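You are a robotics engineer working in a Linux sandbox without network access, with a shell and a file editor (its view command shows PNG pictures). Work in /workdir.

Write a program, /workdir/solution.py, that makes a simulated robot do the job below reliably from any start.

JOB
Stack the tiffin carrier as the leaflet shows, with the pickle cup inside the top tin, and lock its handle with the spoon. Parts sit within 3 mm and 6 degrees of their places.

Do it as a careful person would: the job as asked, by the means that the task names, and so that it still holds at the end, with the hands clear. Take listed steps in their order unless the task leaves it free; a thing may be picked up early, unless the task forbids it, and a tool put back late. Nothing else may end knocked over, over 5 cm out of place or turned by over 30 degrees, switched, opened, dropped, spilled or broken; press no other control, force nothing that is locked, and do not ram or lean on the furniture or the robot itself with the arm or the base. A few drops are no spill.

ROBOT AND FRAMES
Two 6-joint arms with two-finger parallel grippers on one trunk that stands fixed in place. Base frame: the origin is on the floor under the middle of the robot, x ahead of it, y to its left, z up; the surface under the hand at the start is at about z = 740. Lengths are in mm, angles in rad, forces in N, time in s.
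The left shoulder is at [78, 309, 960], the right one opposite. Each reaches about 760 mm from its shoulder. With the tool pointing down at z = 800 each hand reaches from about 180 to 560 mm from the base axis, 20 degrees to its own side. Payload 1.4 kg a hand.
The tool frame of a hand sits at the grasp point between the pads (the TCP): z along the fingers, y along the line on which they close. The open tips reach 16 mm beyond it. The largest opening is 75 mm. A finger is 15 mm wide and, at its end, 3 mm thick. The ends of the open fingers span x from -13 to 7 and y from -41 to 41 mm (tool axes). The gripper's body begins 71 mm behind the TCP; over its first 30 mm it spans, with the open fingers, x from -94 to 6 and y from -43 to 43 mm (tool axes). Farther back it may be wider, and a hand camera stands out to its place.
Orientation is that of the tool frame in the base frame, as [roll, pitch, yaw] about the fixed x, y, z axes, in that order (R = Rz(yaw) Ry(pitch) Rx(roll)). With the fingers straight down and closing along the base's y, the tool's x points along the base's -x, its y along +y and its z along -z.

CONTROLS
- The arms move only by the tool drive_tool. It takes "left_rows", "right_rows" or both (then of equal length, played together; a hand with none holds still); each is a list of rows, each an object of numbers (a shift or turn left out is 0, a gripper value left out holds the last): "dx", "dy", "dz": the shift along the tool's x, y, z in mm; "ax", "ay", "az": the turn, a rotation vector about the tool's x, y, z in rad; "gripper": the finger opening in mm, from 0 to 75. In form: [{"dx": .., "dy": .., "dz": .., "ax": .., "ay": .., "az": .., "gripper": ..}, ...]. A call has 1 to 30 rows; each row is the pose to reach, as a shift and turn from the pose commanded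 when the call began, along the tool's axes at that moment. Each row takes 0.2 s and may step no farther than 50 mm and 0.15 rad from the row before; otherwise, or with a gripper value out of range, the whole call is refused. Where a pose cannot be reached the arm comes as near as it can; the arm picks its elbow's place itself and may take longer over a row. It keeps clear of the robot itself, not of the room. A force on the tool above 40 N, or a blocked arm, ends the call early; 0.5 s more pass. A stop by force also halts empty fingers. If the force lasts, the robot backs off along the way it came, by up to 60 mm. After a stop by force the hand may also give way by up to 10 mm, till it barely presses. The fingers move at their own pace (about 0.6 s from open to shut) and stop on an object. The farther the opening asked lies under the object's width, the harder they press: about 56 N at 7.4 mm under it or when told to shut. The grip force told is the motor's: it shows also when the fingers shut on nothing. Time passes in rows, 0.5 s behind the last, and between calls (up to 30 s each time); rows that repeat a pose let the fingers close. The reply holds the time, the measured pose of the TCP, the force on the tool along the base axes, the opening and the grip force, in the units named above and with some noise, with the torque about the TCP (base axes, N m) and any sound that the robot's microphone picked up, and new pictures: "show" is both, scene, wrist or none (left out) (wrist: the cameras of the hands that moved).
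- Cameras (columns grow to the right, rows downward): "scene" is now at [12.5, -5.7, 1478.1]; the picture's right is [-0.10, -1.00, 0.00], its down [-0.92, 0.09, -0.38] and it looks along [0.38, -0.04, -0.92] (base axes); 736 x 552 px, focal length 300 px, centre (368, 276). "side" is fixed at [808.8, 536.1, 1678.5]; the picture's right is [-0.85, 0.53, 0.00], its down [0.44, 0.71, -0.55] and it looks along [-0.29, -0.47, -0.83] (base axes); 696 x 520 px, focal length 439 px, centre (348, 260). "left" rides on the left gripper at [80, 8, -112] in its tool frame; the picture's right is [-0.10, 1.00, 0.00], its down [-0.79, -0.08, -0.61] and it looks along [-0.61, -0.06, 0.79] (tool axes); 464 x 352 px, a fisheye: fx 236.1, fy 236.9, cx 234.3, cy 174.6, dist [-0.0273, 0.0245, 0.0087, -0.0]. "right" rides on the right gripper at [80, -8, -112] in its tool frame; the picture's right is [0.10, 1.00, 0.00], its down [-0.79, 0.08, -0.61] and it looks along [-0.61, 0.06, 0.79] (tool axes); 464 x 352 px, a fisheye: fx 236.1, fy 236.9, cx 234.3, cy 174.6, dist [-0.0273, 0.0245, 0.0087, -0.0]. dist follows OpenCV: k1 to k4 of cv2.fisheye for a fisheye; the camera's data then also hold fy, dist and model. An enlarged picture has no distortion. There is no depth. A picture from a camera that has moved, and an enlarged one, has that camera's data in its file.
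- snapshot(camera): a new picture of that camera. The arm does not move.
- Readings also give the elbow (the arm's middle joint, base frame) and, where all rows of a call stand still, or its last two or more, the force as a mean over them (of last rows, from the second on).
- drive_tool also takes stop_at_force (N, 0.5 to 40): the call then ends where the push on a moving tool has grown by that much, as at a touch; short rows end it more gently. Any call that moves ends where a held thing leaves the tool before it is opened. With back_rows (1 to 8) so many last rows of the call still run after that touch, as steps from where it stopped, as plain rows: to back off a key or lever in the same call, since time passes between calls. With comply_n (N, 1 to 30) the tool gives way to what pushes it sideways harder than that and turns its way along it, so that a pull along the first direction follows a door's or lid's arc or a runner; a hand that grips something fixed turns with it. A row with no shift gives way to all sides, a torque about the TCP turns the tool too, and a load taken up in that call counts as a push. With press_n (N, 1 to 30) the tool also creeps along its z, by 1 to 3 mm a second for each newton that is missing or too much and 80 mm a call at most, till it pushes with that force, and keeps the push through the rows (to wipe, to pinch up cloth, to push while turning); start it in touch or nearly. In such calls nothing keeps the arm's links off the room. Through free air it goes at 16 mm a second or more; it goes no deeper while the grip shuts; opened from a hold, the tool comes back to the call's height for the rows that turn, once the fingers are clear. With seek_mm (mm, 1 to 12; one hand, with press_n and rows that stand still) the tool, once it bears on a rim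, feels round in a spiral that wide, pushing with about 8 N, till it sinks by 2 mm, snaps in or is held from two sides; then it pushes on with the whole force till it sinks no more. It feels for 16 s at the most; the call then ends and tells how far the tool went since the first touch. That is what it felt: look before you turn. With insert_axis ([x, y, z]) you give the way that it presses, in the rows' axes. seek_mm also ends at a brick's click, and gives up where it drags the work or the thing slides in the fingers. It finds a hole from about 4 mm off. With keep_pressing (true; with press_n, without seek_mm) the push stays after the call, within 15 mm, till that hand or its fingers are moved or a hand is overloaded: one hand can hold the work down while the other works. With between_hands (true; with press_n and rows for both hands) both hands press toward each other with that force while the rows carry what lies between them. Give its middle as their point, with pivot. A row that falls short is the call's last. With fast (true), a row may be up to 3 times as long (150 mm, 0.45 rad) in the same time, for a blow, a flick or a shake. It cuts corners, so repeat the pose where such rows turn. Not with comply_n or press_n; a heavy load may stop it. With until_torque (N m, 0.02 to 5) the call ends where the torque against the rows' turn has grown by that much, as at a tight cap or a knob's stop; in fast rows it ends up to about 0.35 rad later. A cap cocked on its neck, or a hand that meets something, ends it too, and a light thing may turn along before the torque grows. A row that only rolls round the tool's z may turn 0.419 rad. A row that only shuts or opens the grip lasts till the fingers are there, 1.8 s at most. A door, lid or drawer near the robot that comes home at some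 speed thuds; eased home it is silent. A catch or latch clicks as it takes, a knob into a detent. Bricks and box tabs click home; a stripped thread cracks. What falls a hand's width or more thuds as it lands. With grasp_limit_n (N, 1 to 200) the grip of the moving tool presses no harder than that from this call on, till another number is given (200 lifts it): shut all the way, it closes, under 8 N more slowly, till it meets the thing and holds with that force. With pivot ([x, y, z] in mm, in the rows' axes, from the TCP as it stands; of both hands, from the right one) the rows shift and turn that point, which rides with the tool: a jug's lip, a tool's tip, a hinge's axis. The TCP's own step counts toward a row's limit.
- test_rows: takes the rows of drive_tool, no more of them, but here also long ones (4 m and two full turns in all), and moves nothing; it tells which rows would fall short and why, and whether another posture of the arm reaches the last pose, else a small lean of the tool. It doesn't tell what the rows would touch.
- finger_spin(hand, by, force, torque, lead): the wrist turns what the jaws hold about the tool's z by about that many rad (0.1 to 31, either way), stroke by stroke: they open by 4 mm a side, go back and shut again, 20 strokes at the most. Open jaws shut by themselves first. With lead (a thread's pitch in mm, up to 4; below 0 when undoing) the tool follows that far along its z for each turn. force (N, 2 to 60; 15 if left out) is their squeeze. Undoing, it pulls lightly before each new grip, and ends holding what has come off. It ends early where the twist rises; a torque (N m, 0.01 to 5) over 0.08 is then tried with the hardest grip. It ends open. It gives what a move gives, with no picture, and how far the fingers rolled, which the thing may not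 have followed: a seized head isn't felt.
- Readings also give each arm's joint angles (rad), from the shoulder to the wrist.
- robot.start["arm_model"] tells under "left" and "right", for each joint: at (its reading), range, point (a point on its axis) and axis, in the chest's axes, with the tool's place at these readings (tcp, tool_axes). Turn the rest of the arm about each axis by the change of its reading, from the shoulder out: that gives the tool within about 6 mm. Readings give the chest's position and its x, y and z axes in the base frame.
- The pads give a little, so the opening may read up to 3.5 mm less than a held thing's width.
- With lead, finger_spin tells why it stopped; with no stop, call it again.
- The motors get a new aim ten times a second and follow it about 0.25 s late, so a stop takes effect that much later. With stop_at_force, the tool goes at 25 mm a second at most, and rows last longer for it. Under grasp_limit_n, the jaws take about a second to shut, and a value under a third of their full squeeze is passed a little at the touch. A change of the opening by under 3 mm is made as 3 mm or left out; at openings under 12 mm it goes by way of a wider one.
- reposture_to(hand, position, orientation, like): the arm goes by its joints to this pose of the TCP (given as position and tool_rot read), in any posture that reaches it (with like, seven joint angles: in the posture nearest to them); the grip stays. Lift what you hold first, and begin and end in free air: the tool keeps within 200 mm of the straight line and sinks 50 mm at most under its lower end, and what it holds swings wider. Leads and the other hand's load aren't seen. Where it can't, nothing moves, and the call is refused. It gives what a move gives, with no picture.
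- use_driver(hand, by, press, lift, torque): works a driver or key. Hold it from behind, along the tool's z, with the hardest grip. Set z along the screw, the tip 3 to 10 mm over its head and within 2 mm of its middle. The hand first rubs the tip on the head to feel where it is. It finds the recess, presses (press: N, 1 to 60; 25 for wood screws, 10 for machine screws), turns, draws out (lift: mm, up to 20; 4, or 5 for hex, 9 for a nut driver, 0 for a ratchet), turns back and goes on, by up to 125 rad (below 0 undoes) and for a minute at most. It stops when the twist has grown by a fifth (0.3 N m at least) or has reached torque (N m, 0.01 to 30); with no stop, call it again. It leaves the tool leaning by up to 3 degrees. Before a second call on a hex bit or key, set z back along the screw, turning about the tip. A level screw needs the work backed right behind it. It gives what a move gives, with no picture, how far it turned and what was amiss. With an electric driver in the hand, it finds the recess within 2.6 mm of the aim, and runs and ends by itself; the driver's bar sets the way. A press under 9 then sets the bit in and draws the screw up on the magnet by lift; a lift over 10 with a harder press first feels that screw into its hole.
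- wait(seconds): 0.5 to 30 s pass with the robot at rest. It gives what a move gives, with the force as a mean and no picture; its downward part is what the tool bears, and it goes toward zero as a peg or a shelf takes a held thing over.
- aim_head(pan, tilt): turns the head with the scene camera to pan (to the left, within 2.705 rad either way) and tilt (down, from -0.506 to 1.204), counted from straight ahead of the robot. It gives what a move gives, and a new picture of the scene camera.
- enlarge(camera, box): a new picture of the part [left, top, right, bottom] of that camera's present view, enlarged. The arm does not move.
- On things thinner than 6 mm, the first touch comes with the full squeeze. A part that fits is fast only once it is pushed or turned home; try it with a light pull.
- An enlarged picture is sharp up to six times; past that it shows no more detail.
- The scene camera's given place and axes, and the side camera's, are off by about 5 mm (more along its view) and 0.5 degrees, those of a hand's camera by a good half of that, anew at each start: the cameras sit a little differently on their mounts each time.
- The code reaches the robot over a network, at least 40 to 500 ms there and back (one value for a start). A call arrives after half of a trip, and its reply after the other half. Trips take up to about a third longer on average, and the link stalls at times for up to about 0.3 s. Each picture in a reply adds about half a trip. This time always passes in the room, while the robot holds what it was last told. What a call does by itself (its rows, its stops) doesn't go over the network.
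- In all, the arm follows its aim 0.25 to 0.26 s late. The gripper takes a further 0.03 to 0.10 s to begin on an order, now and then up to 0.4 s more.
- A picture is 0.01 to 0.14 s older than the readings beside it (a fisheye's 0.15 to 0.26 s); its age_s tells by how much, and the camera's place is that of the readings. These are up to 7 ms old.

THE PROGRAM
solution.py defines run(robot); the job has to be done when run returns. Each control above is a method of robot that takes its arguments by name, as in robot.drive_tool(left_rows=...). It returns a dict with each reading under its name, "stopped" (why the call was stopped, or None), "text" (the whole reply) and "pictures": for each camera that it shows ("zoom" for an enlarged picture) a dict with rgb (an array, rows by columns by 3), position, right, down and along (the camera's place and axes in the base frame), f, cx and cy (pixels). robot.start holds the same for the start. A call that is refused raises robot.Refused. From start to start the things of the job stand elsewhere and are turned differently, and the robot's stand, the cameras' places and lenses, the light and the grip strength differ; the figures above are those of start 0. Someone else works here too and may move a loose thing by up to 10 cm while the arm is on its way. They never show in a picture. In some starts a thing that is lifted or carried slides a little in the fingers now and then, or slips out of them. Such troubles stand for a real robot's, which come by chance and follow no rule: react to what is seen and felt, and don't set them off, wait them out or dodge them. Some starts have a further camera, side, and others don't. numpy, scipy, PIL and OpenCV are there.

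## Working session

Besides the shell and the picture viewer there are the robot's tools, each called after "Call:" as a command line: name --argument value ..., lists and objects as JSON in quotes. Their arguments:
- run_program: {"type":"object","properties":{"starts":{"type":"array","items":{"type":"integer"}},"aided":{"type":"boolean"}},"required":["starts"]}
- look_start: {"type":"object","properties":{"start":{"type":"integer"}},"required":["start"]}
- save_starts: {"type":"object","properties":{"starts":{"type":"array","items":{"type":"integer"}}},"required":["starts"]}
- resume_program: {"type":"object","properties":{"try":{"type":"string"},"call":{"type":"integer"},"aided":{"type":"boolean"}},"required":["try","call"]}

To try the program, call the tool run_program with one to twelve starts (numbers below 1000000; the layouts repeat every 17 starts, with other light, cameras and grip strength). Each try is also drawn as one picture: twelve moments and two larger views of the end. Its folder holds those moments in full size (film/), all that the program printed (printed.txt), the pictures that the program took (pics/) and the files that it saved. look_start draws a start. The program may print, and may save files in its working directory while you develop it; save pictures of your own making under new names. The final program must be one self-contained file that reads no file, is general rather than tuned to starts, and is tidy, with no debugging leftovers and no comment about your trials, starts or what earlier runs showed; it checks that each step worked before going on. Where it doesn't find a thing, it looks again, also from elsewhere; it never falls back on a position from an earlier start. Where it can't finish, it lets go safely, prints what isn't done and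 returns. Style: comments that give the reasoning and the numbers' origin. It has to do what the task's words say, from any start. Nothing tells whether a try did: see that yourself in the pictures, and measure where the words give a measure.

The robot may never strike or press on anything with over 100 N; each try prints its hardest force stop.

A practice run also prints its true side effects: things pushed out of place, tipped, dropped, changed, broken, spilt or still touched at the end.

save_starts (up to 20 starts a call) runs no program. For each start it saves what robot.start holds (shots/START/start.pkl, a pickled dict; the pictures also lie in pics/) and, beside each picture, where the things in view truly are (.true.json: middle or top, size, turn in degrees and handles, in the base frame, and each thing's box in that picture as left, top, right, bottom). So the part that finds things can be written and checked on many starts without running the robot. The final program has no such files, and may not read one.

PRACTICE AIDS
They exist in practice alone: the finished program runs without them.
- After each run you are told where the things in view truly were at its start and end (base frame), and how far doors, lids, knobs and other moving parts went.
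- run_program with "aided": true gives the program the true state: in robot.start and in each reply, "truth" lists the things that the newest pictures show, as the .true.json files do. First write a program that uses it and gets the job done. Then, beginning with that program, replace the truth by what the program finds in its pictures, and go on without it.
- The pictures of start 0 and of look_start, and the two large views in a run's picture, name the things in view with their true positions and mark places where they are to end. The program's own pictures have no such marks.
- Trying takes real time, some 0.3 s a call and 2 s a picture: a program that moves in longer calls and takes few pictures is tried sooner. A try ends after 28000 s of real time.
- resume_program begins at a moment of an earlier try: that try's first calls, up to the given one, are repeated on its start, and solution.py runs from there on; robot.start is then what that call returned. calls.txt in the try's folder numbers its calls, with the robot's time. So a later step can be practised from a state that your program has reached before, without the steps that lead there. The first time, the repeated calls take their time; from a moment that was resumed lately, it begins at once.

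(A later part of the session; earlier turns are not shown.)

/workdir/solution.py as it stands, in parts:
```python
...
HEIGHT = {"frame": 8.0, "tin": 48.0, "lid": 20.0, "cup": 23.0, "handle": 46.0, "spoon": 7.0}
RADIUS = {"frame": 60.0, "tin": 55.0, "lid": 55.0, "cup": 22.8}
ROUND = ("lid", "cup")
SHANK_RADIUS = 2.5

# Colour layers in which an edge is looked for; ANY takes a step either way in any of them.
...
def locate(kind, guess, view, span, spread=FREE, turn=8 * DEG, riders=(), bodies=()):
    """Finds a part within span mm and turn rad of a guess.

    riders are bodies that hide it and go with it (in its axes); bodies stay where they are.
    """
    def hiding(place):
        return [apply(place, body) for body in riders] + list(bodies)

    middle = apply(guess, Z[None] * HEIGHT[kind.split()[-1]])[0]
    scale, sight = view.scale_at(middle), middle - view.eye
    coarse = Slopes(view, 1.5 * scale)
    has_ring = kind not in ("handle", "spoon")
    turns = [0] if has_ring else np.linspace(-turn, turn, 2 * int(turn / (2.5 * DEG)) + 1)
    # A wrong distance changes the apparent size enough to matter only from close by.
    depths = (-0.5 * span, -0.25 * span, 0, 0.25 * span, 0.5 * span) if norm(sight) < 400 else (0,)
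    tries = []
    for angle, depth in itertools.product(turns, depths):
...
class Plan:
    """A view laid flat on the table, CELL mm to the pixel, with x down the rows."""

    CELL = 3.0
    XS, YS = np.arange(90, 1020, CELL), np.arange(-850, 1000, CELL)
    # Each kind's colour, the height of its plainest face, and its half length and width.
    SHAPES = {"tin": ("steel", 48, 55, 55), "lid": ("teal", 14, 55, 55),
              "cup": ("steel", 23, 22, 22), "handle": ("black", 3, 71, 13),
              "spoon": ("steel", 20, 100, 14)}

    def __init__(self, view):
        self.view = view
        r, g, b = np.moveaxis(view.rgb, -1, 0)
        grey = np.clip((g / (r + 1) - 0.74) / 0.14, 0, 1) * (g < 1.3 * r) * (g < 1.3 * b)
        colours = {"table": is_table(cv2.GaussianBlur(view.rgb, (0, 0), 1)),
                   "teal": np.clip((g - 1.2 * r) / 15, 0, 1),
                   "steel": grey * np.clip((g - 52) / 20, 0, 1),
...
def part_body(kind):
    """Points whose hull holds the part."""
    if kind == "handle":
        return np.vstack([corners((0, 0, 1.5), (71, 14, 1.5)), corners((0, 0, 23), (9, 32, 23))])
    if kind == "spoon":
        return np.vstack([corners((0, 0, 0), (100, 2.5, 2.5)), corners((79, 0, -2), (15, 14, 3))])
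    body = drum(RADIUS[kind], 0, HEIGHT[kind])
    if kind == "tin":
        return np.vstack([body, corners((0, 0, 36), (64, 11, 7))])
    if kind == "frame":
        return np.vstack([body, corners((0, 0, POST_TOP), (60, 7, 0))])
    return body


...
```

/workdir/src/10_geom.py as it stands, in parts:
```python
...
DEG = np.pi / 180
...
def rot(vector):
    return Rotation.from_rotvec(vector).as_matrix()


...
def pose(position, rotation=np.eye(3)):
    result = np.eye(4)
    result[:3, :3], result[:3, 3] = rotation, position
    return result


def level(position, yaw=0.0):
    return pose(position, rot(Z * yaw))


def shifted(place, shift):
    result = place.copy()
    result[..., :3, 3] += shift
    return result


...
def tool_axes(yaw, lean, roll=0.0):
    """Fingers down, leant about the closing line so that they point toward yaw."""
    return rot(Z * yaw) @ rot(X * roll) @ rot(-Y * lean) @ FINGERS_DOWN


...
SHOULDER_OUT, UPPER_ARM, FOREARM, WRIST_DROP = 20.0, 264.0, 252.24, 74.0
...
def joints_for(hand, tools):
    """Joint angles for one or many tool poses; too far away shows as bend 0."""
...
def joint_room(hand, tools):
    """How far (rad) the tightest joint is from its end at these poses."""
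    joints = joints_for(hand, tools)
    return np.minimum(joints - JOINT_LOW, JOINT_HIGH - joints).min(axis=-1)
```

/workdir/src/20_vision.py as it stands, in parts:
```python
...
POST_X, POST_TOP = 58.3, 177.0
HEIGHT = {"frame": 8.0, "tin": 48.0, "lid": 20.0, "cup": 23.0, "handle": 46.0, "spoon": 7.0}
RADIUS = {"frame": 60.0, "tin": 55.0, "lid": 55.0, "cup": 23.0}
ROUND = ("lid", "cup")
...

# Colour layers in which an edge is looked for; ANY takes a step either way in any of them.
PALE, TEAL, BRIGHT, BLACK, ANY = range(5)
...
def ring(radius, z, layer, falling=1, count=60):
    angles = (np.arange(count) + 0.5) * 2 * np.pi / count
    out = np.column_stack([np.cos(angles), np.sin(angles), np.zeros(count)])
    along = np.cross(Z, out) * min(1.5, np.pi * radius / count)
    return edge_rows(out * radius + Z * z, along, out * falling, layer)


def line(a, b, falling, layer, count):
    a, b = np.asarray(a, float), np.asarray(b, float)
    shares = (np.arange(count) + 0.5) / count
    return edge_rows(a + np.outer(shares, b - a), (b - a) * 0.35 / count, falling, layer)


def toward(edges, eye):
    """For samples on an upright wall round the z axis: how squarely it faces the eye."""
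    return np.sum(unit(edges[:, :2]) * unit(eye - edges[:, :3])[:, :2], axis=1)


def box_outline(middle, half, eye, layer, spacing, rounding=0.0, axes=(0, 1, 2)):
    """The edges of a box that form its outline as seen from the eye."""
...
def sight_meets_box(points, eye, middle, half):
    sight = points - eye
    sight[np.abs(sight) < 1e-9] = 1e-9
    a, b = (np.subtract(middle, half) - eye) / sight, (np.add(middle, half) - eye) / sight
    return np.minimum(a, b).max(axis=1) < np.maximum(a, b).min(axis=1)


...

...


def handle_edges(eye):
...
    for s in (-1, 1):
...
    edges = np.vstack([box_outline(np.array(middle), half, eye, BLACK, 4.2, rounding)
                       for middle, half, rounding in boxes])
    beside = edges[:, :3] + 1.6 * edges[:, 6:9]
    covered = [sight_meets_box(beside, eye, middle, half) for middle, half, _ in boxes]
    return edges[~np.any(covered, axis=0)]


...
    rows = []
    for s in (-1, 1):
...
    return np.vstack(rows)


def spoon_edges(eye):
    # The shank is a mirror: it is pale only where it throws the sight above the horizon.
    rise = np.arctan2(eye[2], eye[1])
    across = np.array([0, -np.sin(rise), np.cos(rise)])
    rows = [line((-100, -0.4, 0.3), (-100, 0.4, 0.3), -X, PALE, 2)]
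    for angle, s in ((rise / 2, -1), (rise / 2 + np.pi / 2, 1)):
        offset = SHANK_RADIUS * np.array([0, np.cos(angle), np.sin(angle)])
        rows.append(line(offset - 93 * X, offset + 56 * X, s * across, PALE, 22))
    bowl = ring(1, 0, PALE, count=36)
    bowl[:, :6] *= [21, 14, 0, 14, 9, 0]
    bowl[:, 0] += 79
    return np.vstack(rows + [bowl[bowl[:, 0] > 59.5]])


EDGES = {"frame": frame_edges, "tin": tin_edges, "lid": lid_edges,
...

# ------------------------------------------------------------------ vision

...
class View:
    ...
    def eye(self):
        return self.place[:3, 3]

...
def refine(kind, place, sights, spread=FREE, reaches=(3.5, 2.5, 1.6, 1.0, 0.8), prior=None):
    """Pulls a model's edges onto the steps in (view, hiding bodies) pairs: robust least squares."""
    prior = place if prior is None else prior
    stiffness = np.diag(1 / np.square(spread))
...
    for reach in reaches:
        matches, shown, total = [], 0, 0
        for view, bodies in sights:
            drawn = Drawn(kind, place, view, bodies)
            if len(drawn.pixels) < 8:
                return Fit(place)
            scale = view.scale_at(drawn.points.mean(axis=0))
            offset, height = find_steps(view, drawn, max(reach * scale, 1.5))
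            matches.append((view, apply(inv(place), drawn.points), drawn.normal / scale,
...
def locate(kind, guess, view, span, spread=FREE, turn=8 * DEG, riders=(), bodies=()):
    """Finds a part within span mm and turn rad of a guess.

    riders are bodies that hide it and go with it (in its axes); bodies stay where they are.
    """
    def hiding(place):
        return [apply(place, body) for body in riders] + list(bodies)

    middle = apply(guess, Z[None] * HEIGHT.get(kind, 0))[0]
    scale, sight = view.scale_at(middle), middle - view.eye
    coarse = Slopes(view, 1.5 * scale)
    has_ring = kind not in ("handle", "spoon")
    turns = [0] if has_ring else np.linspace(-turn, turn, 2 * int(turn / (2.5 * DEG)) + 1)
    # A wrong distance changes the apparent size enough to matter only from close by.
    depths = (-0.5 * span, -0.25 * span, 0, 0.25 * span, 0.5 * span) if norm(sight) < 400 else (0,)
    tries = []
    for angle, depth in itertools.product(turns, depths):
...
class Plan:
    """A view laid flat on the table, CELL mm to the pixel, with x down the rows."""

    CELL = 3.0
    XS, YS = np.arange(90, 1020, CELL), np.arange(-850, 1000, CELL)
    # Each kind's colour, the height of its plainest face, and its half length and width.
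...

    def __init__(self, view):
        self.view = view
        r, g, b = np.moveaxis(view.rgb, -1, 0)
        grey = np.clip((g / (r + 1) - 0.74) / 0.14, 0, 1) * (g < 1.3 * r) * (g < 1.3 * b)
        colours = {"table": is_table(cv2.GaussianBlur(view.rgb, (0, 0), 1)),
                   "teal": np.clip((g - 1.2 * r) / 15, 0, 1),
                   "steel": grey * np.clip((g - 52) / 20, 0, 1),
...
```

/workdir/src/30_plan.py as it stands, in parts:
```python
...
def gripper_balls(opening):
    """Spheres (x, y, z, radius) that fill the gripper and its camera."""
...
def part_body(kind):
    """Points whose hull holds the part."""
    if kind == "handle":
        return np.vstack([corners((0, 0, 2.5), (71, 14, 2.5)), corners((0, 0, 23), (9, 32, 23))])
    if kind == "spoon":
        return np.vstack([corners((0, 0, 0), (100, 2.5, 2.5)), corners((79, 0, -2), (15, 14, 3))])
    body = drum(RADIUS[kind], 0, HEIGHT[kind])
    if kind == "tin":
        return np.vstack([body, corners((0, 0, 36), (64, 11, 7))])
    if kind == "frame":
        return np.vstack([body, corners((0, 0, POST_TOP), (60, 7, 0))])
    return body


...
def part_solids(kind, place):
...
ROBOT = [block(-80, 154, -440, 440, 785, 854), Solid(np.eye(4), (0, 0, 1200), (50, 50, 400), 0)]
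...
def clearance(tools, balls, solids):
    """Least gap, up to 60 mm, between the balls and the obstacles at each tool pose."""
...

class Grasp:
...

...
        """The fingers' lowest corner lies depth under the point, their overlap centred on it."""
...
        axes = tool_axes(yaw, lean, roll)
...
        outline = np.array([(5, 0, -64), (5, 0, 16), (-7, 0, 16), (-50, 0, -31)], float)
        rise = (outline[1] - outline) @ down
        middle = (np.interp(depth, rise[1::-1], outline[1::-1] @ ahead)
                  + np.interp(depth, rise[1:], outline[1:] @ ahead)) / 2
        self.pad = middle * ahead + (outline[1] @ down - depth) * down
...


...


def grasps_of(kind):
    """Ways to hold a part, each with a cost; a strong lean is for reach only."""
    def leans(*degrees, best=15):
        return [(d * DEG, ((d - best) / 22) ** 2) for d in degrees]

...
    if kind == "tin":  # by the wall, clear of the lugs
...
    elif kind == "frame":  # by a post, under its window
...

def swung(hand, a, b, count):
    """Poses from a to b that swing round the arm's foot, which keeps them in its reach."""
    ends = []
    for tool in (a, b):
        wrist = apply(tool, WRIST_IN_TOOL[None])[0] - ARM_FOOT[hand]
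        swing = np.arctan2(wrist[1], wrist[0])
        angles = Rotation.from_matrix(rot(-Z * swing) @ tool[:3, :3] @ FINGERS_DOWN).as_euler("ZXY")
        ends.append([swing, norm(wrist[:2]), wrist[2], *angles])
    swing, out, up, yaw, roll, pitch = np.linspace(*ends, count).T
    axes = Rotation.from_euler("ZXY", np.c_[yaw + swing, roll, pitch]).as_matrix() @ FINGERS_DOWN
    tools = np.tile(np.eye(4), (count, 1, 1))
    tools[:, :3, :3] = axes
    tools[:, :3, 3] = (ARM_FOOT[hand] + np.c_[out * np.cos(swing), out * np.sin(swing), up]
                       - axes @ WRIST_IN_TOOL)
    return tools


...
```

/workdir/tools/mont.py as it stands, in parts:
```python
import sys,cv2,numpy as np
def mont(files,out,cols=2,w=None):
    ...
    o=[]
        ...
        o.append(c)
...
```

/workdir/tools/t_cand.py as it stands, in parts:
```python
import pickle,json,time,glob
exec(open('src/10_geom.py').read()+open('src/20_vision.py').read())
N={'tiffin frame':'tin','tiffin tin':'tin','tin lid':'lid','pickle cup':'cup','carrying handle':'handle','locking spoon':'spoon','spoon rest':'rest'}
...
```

View /workdir/view/a.png

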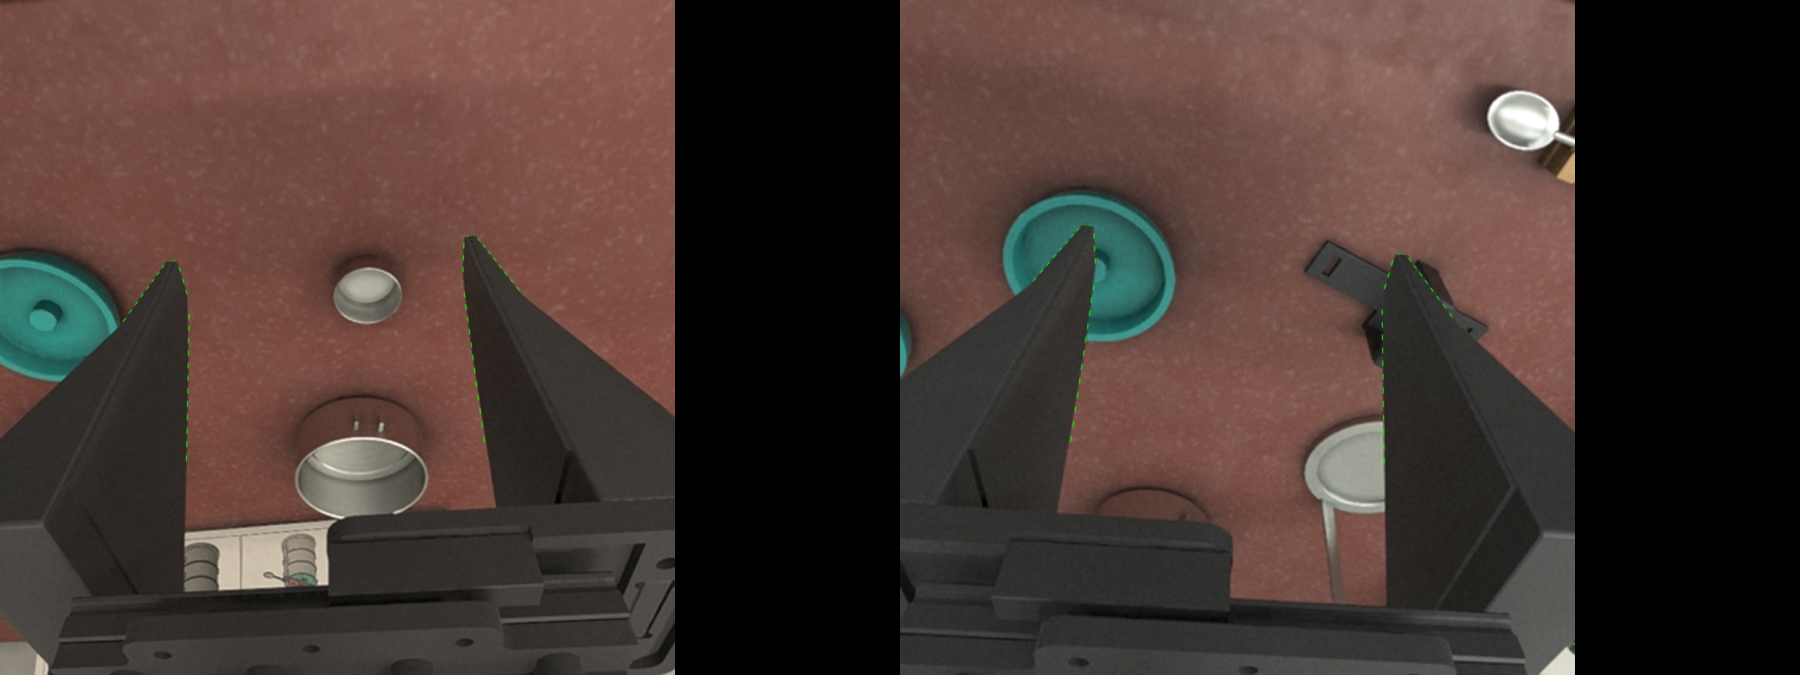

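```bash
cd /workdir && git init -q 2>/dev/null
python3 - <<'EOF'
import re
p='src/20_vision.py';s=open(p).read()
a=s.index('def lid_edges');b=s.index('def spoon_edges')
s=s[:a]+'''def lid_edges(eye):
    """The flange's top: against what lies behind it on the far side, else against shade."""
    far, near = ring(55.1, 20, TEAL), ring(55.2, 20, BRIGHT)
    inner, knob = ring(49.4, 20, BRIGHT, falling=-1, count=40), ring(10, 14.3, BRIGHT, count=16)
    return np.vstack([far[toward(far, eye) < 0.08], near[toward(near, eye) >= 0.08],
                      inner[toward(inner, eye) < -0.1], knob[toward(knob, eye) > 0.1]])


def handle_edges(eye):
    boxes = [((0, 0, 2.5), (55, 13.8, 2.5), 0), ((0, 0, 2.5), (8.9, 31.9, 2.5), 0),
             ((0, 0, 41.5), (8.8, 31.8, 4.5), 3.4)]
    for s in (-1, 1):
        boxes += [((65.85 * s, 0, 2.5), (4.85, 13.8, 2.5), 0),
                  ((0, 28.2 * s, 21), (8.8, 3.5, 17), 1.5)]
        boxes += [((58 * s, 10.95 * t, 2.5), (3, 2.85, 2.5), 0) for t in (-1, 1)]
    edges = np.vstack([box_outline(np.array(middle), half, eye, BLACK, 4.2, rounding)
                       for middle, half, rounding in boxes])
    beside = edges[:, :3] + 1.6 * edges[:, 6:9]
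    covered = [sight_meets_box(beside, eye, middle, half) for middle, half, _ in boxes]
    return edges[~np.any(covered, axis=0)]


def finger_edges(_):
    """The outline of the wide-open fingertips in their own hand's camera, in tool axes."""
    rows = []
    for s in (-1, 1):
        rows += [line((5, 38.2 * s, 16), (5, 40.4 * s, 16), Z, BLACK, 4),
                 line((5, 40.7 * s, 15), (5, 45.3 * s, -10), s * Y, BLACK, 8),
                 line((4, 37.75 * s, 16), (-7, 37.9 * s, 16), Z, BLACK, 3),
                 line((-10, 37.9 * s, 14), (-33.6, 37.9 * s, -20), -X, BLACK, 12)]
    return np.vstack(rows)


'''+s[b:]
a=s.index('EDGES = {');b=s.index('# ------------------------------------------------------------------ vision')
s=s[:a]+'''EDGES = {"frame": frame_edges, "tin": tin_edges, "lid": lid_edges,
         "cup": lambda _: ring(RADIUS["cup"], HEIGHT["cup"], PALE, count=48),
         "handle": handle_edges, "spoon": spoon_edges, "fingers": finger_edges}

'''+s[b:]
s=s.replace('"cup": 22.8}','"cup": 23.0}')
s=s.replace('''    stiffness = np.diag(1 / np.square(spread))
''','''    stiffness = np.diag(1 / np.square(spread))
    if kind in ROUND:
        stiffness[3:, 3:] += 1e6 * np.outer(prior[:3, 2], prior[:3, 2])  # no spin shows
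''')
s=s.replace('HEIGHT[kind.split()[-1]]','HEIGHT.get(kind, 0)')
s=s.replace('''    SHAPES = {"tin": ("steel", 48, 55, 55), "lid": ("teal", 14, 55, 55),
              "cup": ("steel", 23, 22, 22), "handle": ("black", 3, 71, 13),
              "spoon": ("steel", 20, 100, 14)}''','''    SHAPES = {"frame": ("steel", 8, 60, 60), "tin": ("steel", 48, 55, 55),
              "lid": ("teal", 14, 55, 55), "cup": ("steel", 23, 22, 22),
              "handle": ("black", 3, 71, 13), "spoon": ("steel", 20, 100, 14)}''')
open(p,'w').write(s)

p='src/30_plan.py';s=open(p).read()
s=s.replace('(0, 0, 1.5), (71, 14, 1.5)','(0, 0, 2.5), (71, 14, 2.5)')
a=s.index('class Grasp:');b=s.index('def swung')
s=s[:a]+'''class Grasp:
    """A way to hold a part. Grasps of one family differ only by the part's symmetry."""

    def __init__(self, kind, family, point, depth, yaw, lean, cost, roll=0.0, span=None):
        """The fingers' lowest corner lies depth under the point, their overlap centred on it."""
        self.family, self.cost = (family, lean), cost
        self.width, self.opening = span or SPANS[kind]
        axes = tool_axes(yaw, lean, roll)
        down, ahead = rot(Y * lean) @ Z, rot(Y * lean) @ X
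        outline = np.array([(5, 0, -64), (5, 0, 16), (-7, 0, 16), (-50, 0, -31)], float)
        rise = (outline[1] - outline) @ down
        middle = (np.interp(depth, rise[1::-1], outline[1::-1] @ ahead)
                  + np.interp(depth, rise[1:], outline[1:] @ ahead)) / 2
        self.pad = middle * ahead + (outline[1] @ down - depth) * down
        self.tool = pose(point - axes @ self.pad, axes)  # in the part's axes
        # The way in has two stops: just over the part, and before that one drawn back along
        # the fingers, from where the hand's camera sees the part beyond the fingertips.
        top = POST_TOP if kind == "frame" else HEIGHT[kind]
        back = -Z / np.cos(lean)
        over = (back if kind == "frame" else -down) * (top - point[2] + depth + 8)
        self.way_in = np.array([pose(over + 32 * back), pose(over), np.eye(4)])


# The opening that the fingers read on each part, and the opening with which they come to it.
SPANS = {"tin": (3.2, 22), "frame": (2.7, 24), "lid": (18.4, 36), "cup": (44.5, 58),
         "handle": (17.5, 38), "spoon": (4.5, 16)}


def grasps_of(kind):
    """Ways to hold a part, each with a cost; a strong lean is for reach only."""
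    def leans(*degrees, best=15):
        return [(d * DEG, ((d - best) / 22) ** 2) for d in degrees]

    grasps, half_turns = [], (0, np.pi)
    if kind == "tin":  # by the wall, clear of the lugs
        for angle, flip, way, (lean, cost) in itertools.product(
                np.arange(50, 131, 10) * DEG, half_turns, (-1, 1), leans(0, 10, 20, 30, 40, 50)):
            grasps.append(Grasp(kind, (angle, way), rot(Z * (angle + flip)) @ (54, 0, 41), 15,
                                angle + flip + way * np.pi / 2, lean, cost))
    elif kind == "frame":  # by a post, under its window
        for flip, way, (lean, cost) in itertools.product(
                half_turns, (-1, 1), leans(0, 10, 20, 30, 40)):
            grasps.append(Grasp(kind, way, rot(Z * flip) @ (POST_X, 0, 150), 16,
                                flip + way * np.pi / 2, lean, cost))
    elif kind in ROUND:  # the lid by its knob, the cup across
        z, depth, best = (10.5, 5.5, 0) if kind == "lid" else (19, 8, 15)
        for yaw, (lean, cost) in itertools.product(
                np.arange(0, 360, 10) * DEG, leans(0, 10, 20, 30, 38, best=best)):
            grasps.append(Grasp(kind, None, Z * z, depth, yaw, lean, cost))
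    elif kind == "handle":  # by the top of the arch, across it or from end to end
        for flip, (lean, cost) in itertools.product(half_turns, leans(0, 10, 20, 30, 40, best=5)):
            grasps += [Grasp(kind, "across", Z * 41, 9, flip + np.pi / 2, lean, cost),
                       Grasp(kind, "along", Z * 39, 8, flip, lean, cost + 3, span=(63, 75))]
    else:  # the spoon, by the neck or mid-shank; rolled where the robot's plate is in the way
        for (x, yaw), roll, (lean, cost) in itertools.product(
                ((NECK, np.pi), (10, np.pi), (10, 0)), np.arange(-37.5, 38, 7.5),
                leans(0, 15, 30, 38, best=30)):
            grasps.append(Grasp(kind, (x, yaw, roll), X * x, 5, yaw, lean,
                                cost + (roll / 25) ** 2, roll * DEG))
    return grasps


GRASPS = {kind: grasps_of(kind) for kind in HEIGHT}
LEAST_ROOM, LEAST_GAP = 0.14, 5.0  # rad to a joint's end, mm to an obstacle


def strain(hand, sweeps, balls, solids):
    """Cost of each of many short moves (moves, poses, 4, 4); infinite where one can't be made.

    The tool is up to 6 degrees from where it reads, so joints need room left to correct that.
    """
    room = joint_room(hand, sweeps).min(axis=1)
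    cost = np.full(len(sweeps), np.inf)
    able = room > LEAST_ROOM
    if able.any():
        gap = clearance(sweeps[able].reshape(-1, 4, 4), balls, solids)
        gap = gap.reshape(able.sum(), -1).min(axis=1)
        bend = joints_for(hand, sweeps[able])[..., 2].min(axis=1)
        spare = (UPPER_ARM + FOREARM) * (1 - np.cos(bend / 2))  # reach left, in mm
        cost[able] = np.where((gap > LEAST_GAP) & (spare > 18),
                              3 * np.exp((LEAST_ROOM - room[able]) / 0.09)
                              + 4 * np.exp((LEAST_GAP - np.maximum(gap, 0)) / 6)
                              + 4 * np.exp((18 - spare) / 12), np.inf)
    return cost


def best_by_family(hand, kind, place, solids, entry=None):
    """For each family, (cost, grasp) of its best grasp on a part at this place.

    entry is the shift from which the held part has to come straight to the place.
    """
    best = {}
    for opening in {grasp.opening for grasp in GRASPS[kind]}:
        grasps = [grasp for grasp in GRASPS[kind] if grasp.opening == opening]
        sweeps = place @ np.array([grasp.tool @ grasp.way_in for grasp in grasps])
        if entry is not None:
            sweeps = np.stack([shifted(sweeps[:, -1], share * entry)
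                               for share in (0, 0.15, 0.3, 0.5, 0.75, 1)], axis=1)
        for grasp, cost in zip(grasps, strain(hand, sweeps, gripper_balls(opening), solids)):
            if cost < best.get(grasp.family, (np.inf,))[0]:
                best[grasp.family] = cost, grasp
    return best


'''+s[b:]
open(p,'w').write(s)
p='src/20_vision.py';s=open(p).read()
s=s.replace('SHANK_RADIUS = 2.5\n','SHANK_RADIUS, NECK = 2.5, 51.5  # the neck lies free between the rest and the bowl\n')
open(p,'w').write(s)
EOF
python3 tools/t_fit2.py | tail -6
cat > tools/t_site.py <<'EOF'
exec(open('/workdir/tools/lib.py').read())
L=[("tin", 3.5), ("lid", 34), ("tin", 49.5), ("lid", 80), ("tin", 95.5), ("cup", 98), ("lid", 126), ("handle", 146)]
for n in (0,1,5,7,8):
  for hand in ('left','right')[n==8:][-1:]:
    print(n,hand);t=time.time()
    for x in range(310,540,40):
        o=''
        for y in range(200,-201,-50):
            F=level((x,y,740),np.arctan2(y,x-12)-np.pi/2)
            S=ROBOT+part_solids('frame',F)+[s for k,z in L[:n] for s in part_solids(k,shifted(F,Z*z))]
            if n<8: k,z=L[n];b=best_by_family(hand,k,shifted(F,Z*z),S,Z*(177+30-z))
            else: b=best_by_family(hand,'spoon',F@pose((36,0,155)),S,F[:3,0]*160)
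            o+=' %5.1f/%-2d'%(min([c+g.cost for c,g in b.values()]+[99]),len(b))
        print(x,o)
    print(time.time()-t)
F=level((390,0,740),-np.pi/2);S=ROBOT+part_solids('frame',F)
for f,(c,g) in best_by_family('right','tin',shifted(F,Z*3.5),S,Z*200).items(): print(round(f[0][0]/DEG),f[0][1],round(f[1]/DEG),round(c,1),(F@g.tool)[:2,3],end=' | ')
EOF
python3 tools/t_site.py
```

```text
frame med [ 0.1  0.7 -0.5 -0.1 91.5] mad [0.4 0.4 0.4 0.3 2.3] min [-0.3  0.4 -1.1 -0.5 85. ] max [ 0.6  1.4  0.4  0.2 94.3]
tin med [ 0.2 -0.1  0.5  0.1 90.4] mad [0.5 0.3 0.8 0.6 5.3] min [-0.6 -0.9 -0.4 -1.1 84.4] max [ 0.9  0.3  1.5  1.  96.8]
lid med [ -0.2   0.2   0.5  -0.1 100. ] mad [0.4 0.3 0.6 0.2 0. ] min [-0.9 -0.4 -0.1 -0.4 84.7] max [  0.4   0.8   1.8   0.4 100. ]
cup med [  0.1   0.3   1.   -0.1 100. ] mad [0.2 0.6 1.8 0.2 0. ] min [ -0.2  -0.3  -0.5  -0.4 100. ] max [  0.6   1.1   2.7   0.4 100. ]
handle med [ 0.  -0.2 -0.4  0.1 91. ] mad [0.5 0.1 0.9 0.3 3.2] min [-0.5 -0.3 -1.6 -0.4 82.4] max [ 0.5  0.   1.1  0.4 96.1]
spoon med [-0.1  0.1 -4.4 -0.4 82.1] mad [ 0.6  0.3  2.2  0.5 14.1] min [-1.6 -1.1 -9.8 -1.  27.9] max [ 0.8  0.4 19.3  0.2 92.3]
0 right
310    2.3/8    1.7/10   1.7/12   1.4/25   1.2/29   1.1/31   1.1/31   1.1/31   1.1/31
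350    2.8/7    1.8/10   1.7/11   1.7/15   1.3/27   1.2/32   1.2/35   1.1/35   1.1/33
390    3.0/4    2.1/8    1.7/10   1.7/12   1.7/18   1.3/27   1.2/30   1.2/35   1.2/34
430    3.9/3    2.8/7    1.9/8    1.7/10   1.7/12   1.7/18   1.5/24   1.4/28   1.3/30
470   99.0/0    3.2/4    2.8/8    1.8/9    1.7/10   1.7/12   1.7/15   1.7/19   1.6/21
510   99.0/0    6.3/1    3.0/4    2.8/8    1.8/9    1.7/10   1.7/11   1.7/12   1.7/12
0.5889060497283936
1 right
310    5.6/1    4.2/2    3.7/3    2.2/2    2.2/3    1.8/3    1.7/5    1.6/5    1.6/5 
350    8.6/1    4.6/2    3.4/3    2.8/3    2.1/4    2.0/5    1.7/5    1.6/5    1.6/5 
390   99.0/0    5.7/1    4.3/2    3.2/3    2.5/3    2.1/4    2.0/5    1.8/5    1.6/5 
430   99.0/0   10.0/1    5.0/1    4.0/2    3.1/3    2.5/3    2.1/4    2.0/4    1.9/4 
470   99.0/0   99.0/0    7.9/1    4.8/2    4.0/2    3.1/3    2.7/3    2.2/4    2.1/4 
510   99.0/0   99.0/0   99.0/0    7.4/1    4.9/2    4.2/2    3.3/3    3.1/3    2.8/3 
0.8644444942474365
5 right
310   99.0/0    5.0/1    3.3/2    2.0/3    1.9/3    1.9/3    1.9/3    1.9/3    1.9/3 
350   99.0/0   99.0/0    3.6/1    2.4/2    1.9/3    1.9/3    1.9/3    1.9/3    1.9/3 
390   99.0/0   99.0/0    5.2/1    3.3/2    2.2/2    1.9/3    1.9/3    1.9/3    1.9/3 
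430   99.0/0   99.0/0   99.0/0    4.5/1    3.3/2    2.2/2    2.0/3    1.9/3    1.9/3 
470   99.0/0   99.0/0   99.0/0   99.0/0    4.4/1    3.4/2    2.6/2    2.1/2    2.0/3 
510   99.0/0   99.0/0   99.0/0   99.0/0   99.0/0    4.9/1    3.6/1    3.3/2    3.0/2 
1.7408068180084229
7 right
310    6.3/1    2.8/1    1.8/4    1.5/6    1.1/7    0.9/8    0.9/8    0.9/10   0.9/10
350   99.0/0    3.5/1    2.7/3    1.6/6    1.3/6    1.0/8    0.9/8    0.8/8    0.8/8 
390   99.0/0   99.0/0    3.0/1    2.2/4    1.5/6    1.2/6    0.9/8    0.8/8    0.7/8 
430   99.0/0   99.0/0    4.6/1    2.8/3    2.0/4    1.5/6    1.2/6    0.9/6    0.8/8 
470   99.0/0   99.0/0   99.0/0    4.0/1    2.8/3    2.0/4    1.5/5    1.4/6    1.1/6 
510   99.0/0   99.0/0   99.0/0   99.0/0    4.1/1    2.8/1    2.6/3    1.7/4    1.5/5 
0.23716473579406738
8 right
310    2.7/14   2.1/18   1.8/21   1.8/24   1.8/26   1.8/26   2.3/16   2.9/8    3.3/6 
350    2.8/14   2.2/17   1.9/21   1.8/23   1.8/24   1.8/25   2.0/22   2.7/15   2.9/11
390    3.3/11   2.4/15   2.1/18   1.8/21   1.8/24   1.8/24   1.9/24   2.1/20   2.8/13
430    3.8/9    2.8/14   2.2/17   2.0/19   1.8/21   1.8/21   1.9/23   2.0/23   2.3/18
470    4.4/7    3.4/11   2.7/14   2.1/17   2.0/19   1.9/21   1.9/21   1.9/21   2.0/21
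510    5.2/5    4.1/8    3.2/11   2.6/14   2.2/17   2.1/18   2.0/20   2.0/20   2.0/20
2.214954137802124
50 -1 40 1.8 [345.5  30.9] | 50 -1 50 0.2 [346.3  32. ] | 60 1 20 5.1 [433.8 -32.1] | 60 -1 40 0.9 [340.8  22.7] | 60 -1 50 0.2 [341.4  23.9] | 70 1 20 6.1 [438.7 -24. ] | 70 -1 40 0.4 [337.6  13.9] | 70 -1 50 0.2 [338.   15.1] | 80 -1 30 1.5 [335.9   3.9] | 80 -1 40 1.0 [336.    4.5] | 80 -1 50 1.0 [336.2   5.9] | 90 1 30 5.0 [444.   -5.5] | 90 -1 20 3.3 [336.   -5.9] | 90 -1 30 2.0 [336.   -5.5] | 100 1 40 3.4 [444.    4.5] | 100 1 50 1.5 [443.8   5.9] | 100 -1 10 4.0 [338.  -15.8] | 100 -1 20 1.6 [337.9 -15.2] | 110 -1 20 3.3 [341.3 -24. ] | 120 -1 20 6.5 [346.2 -32.1] | 
```

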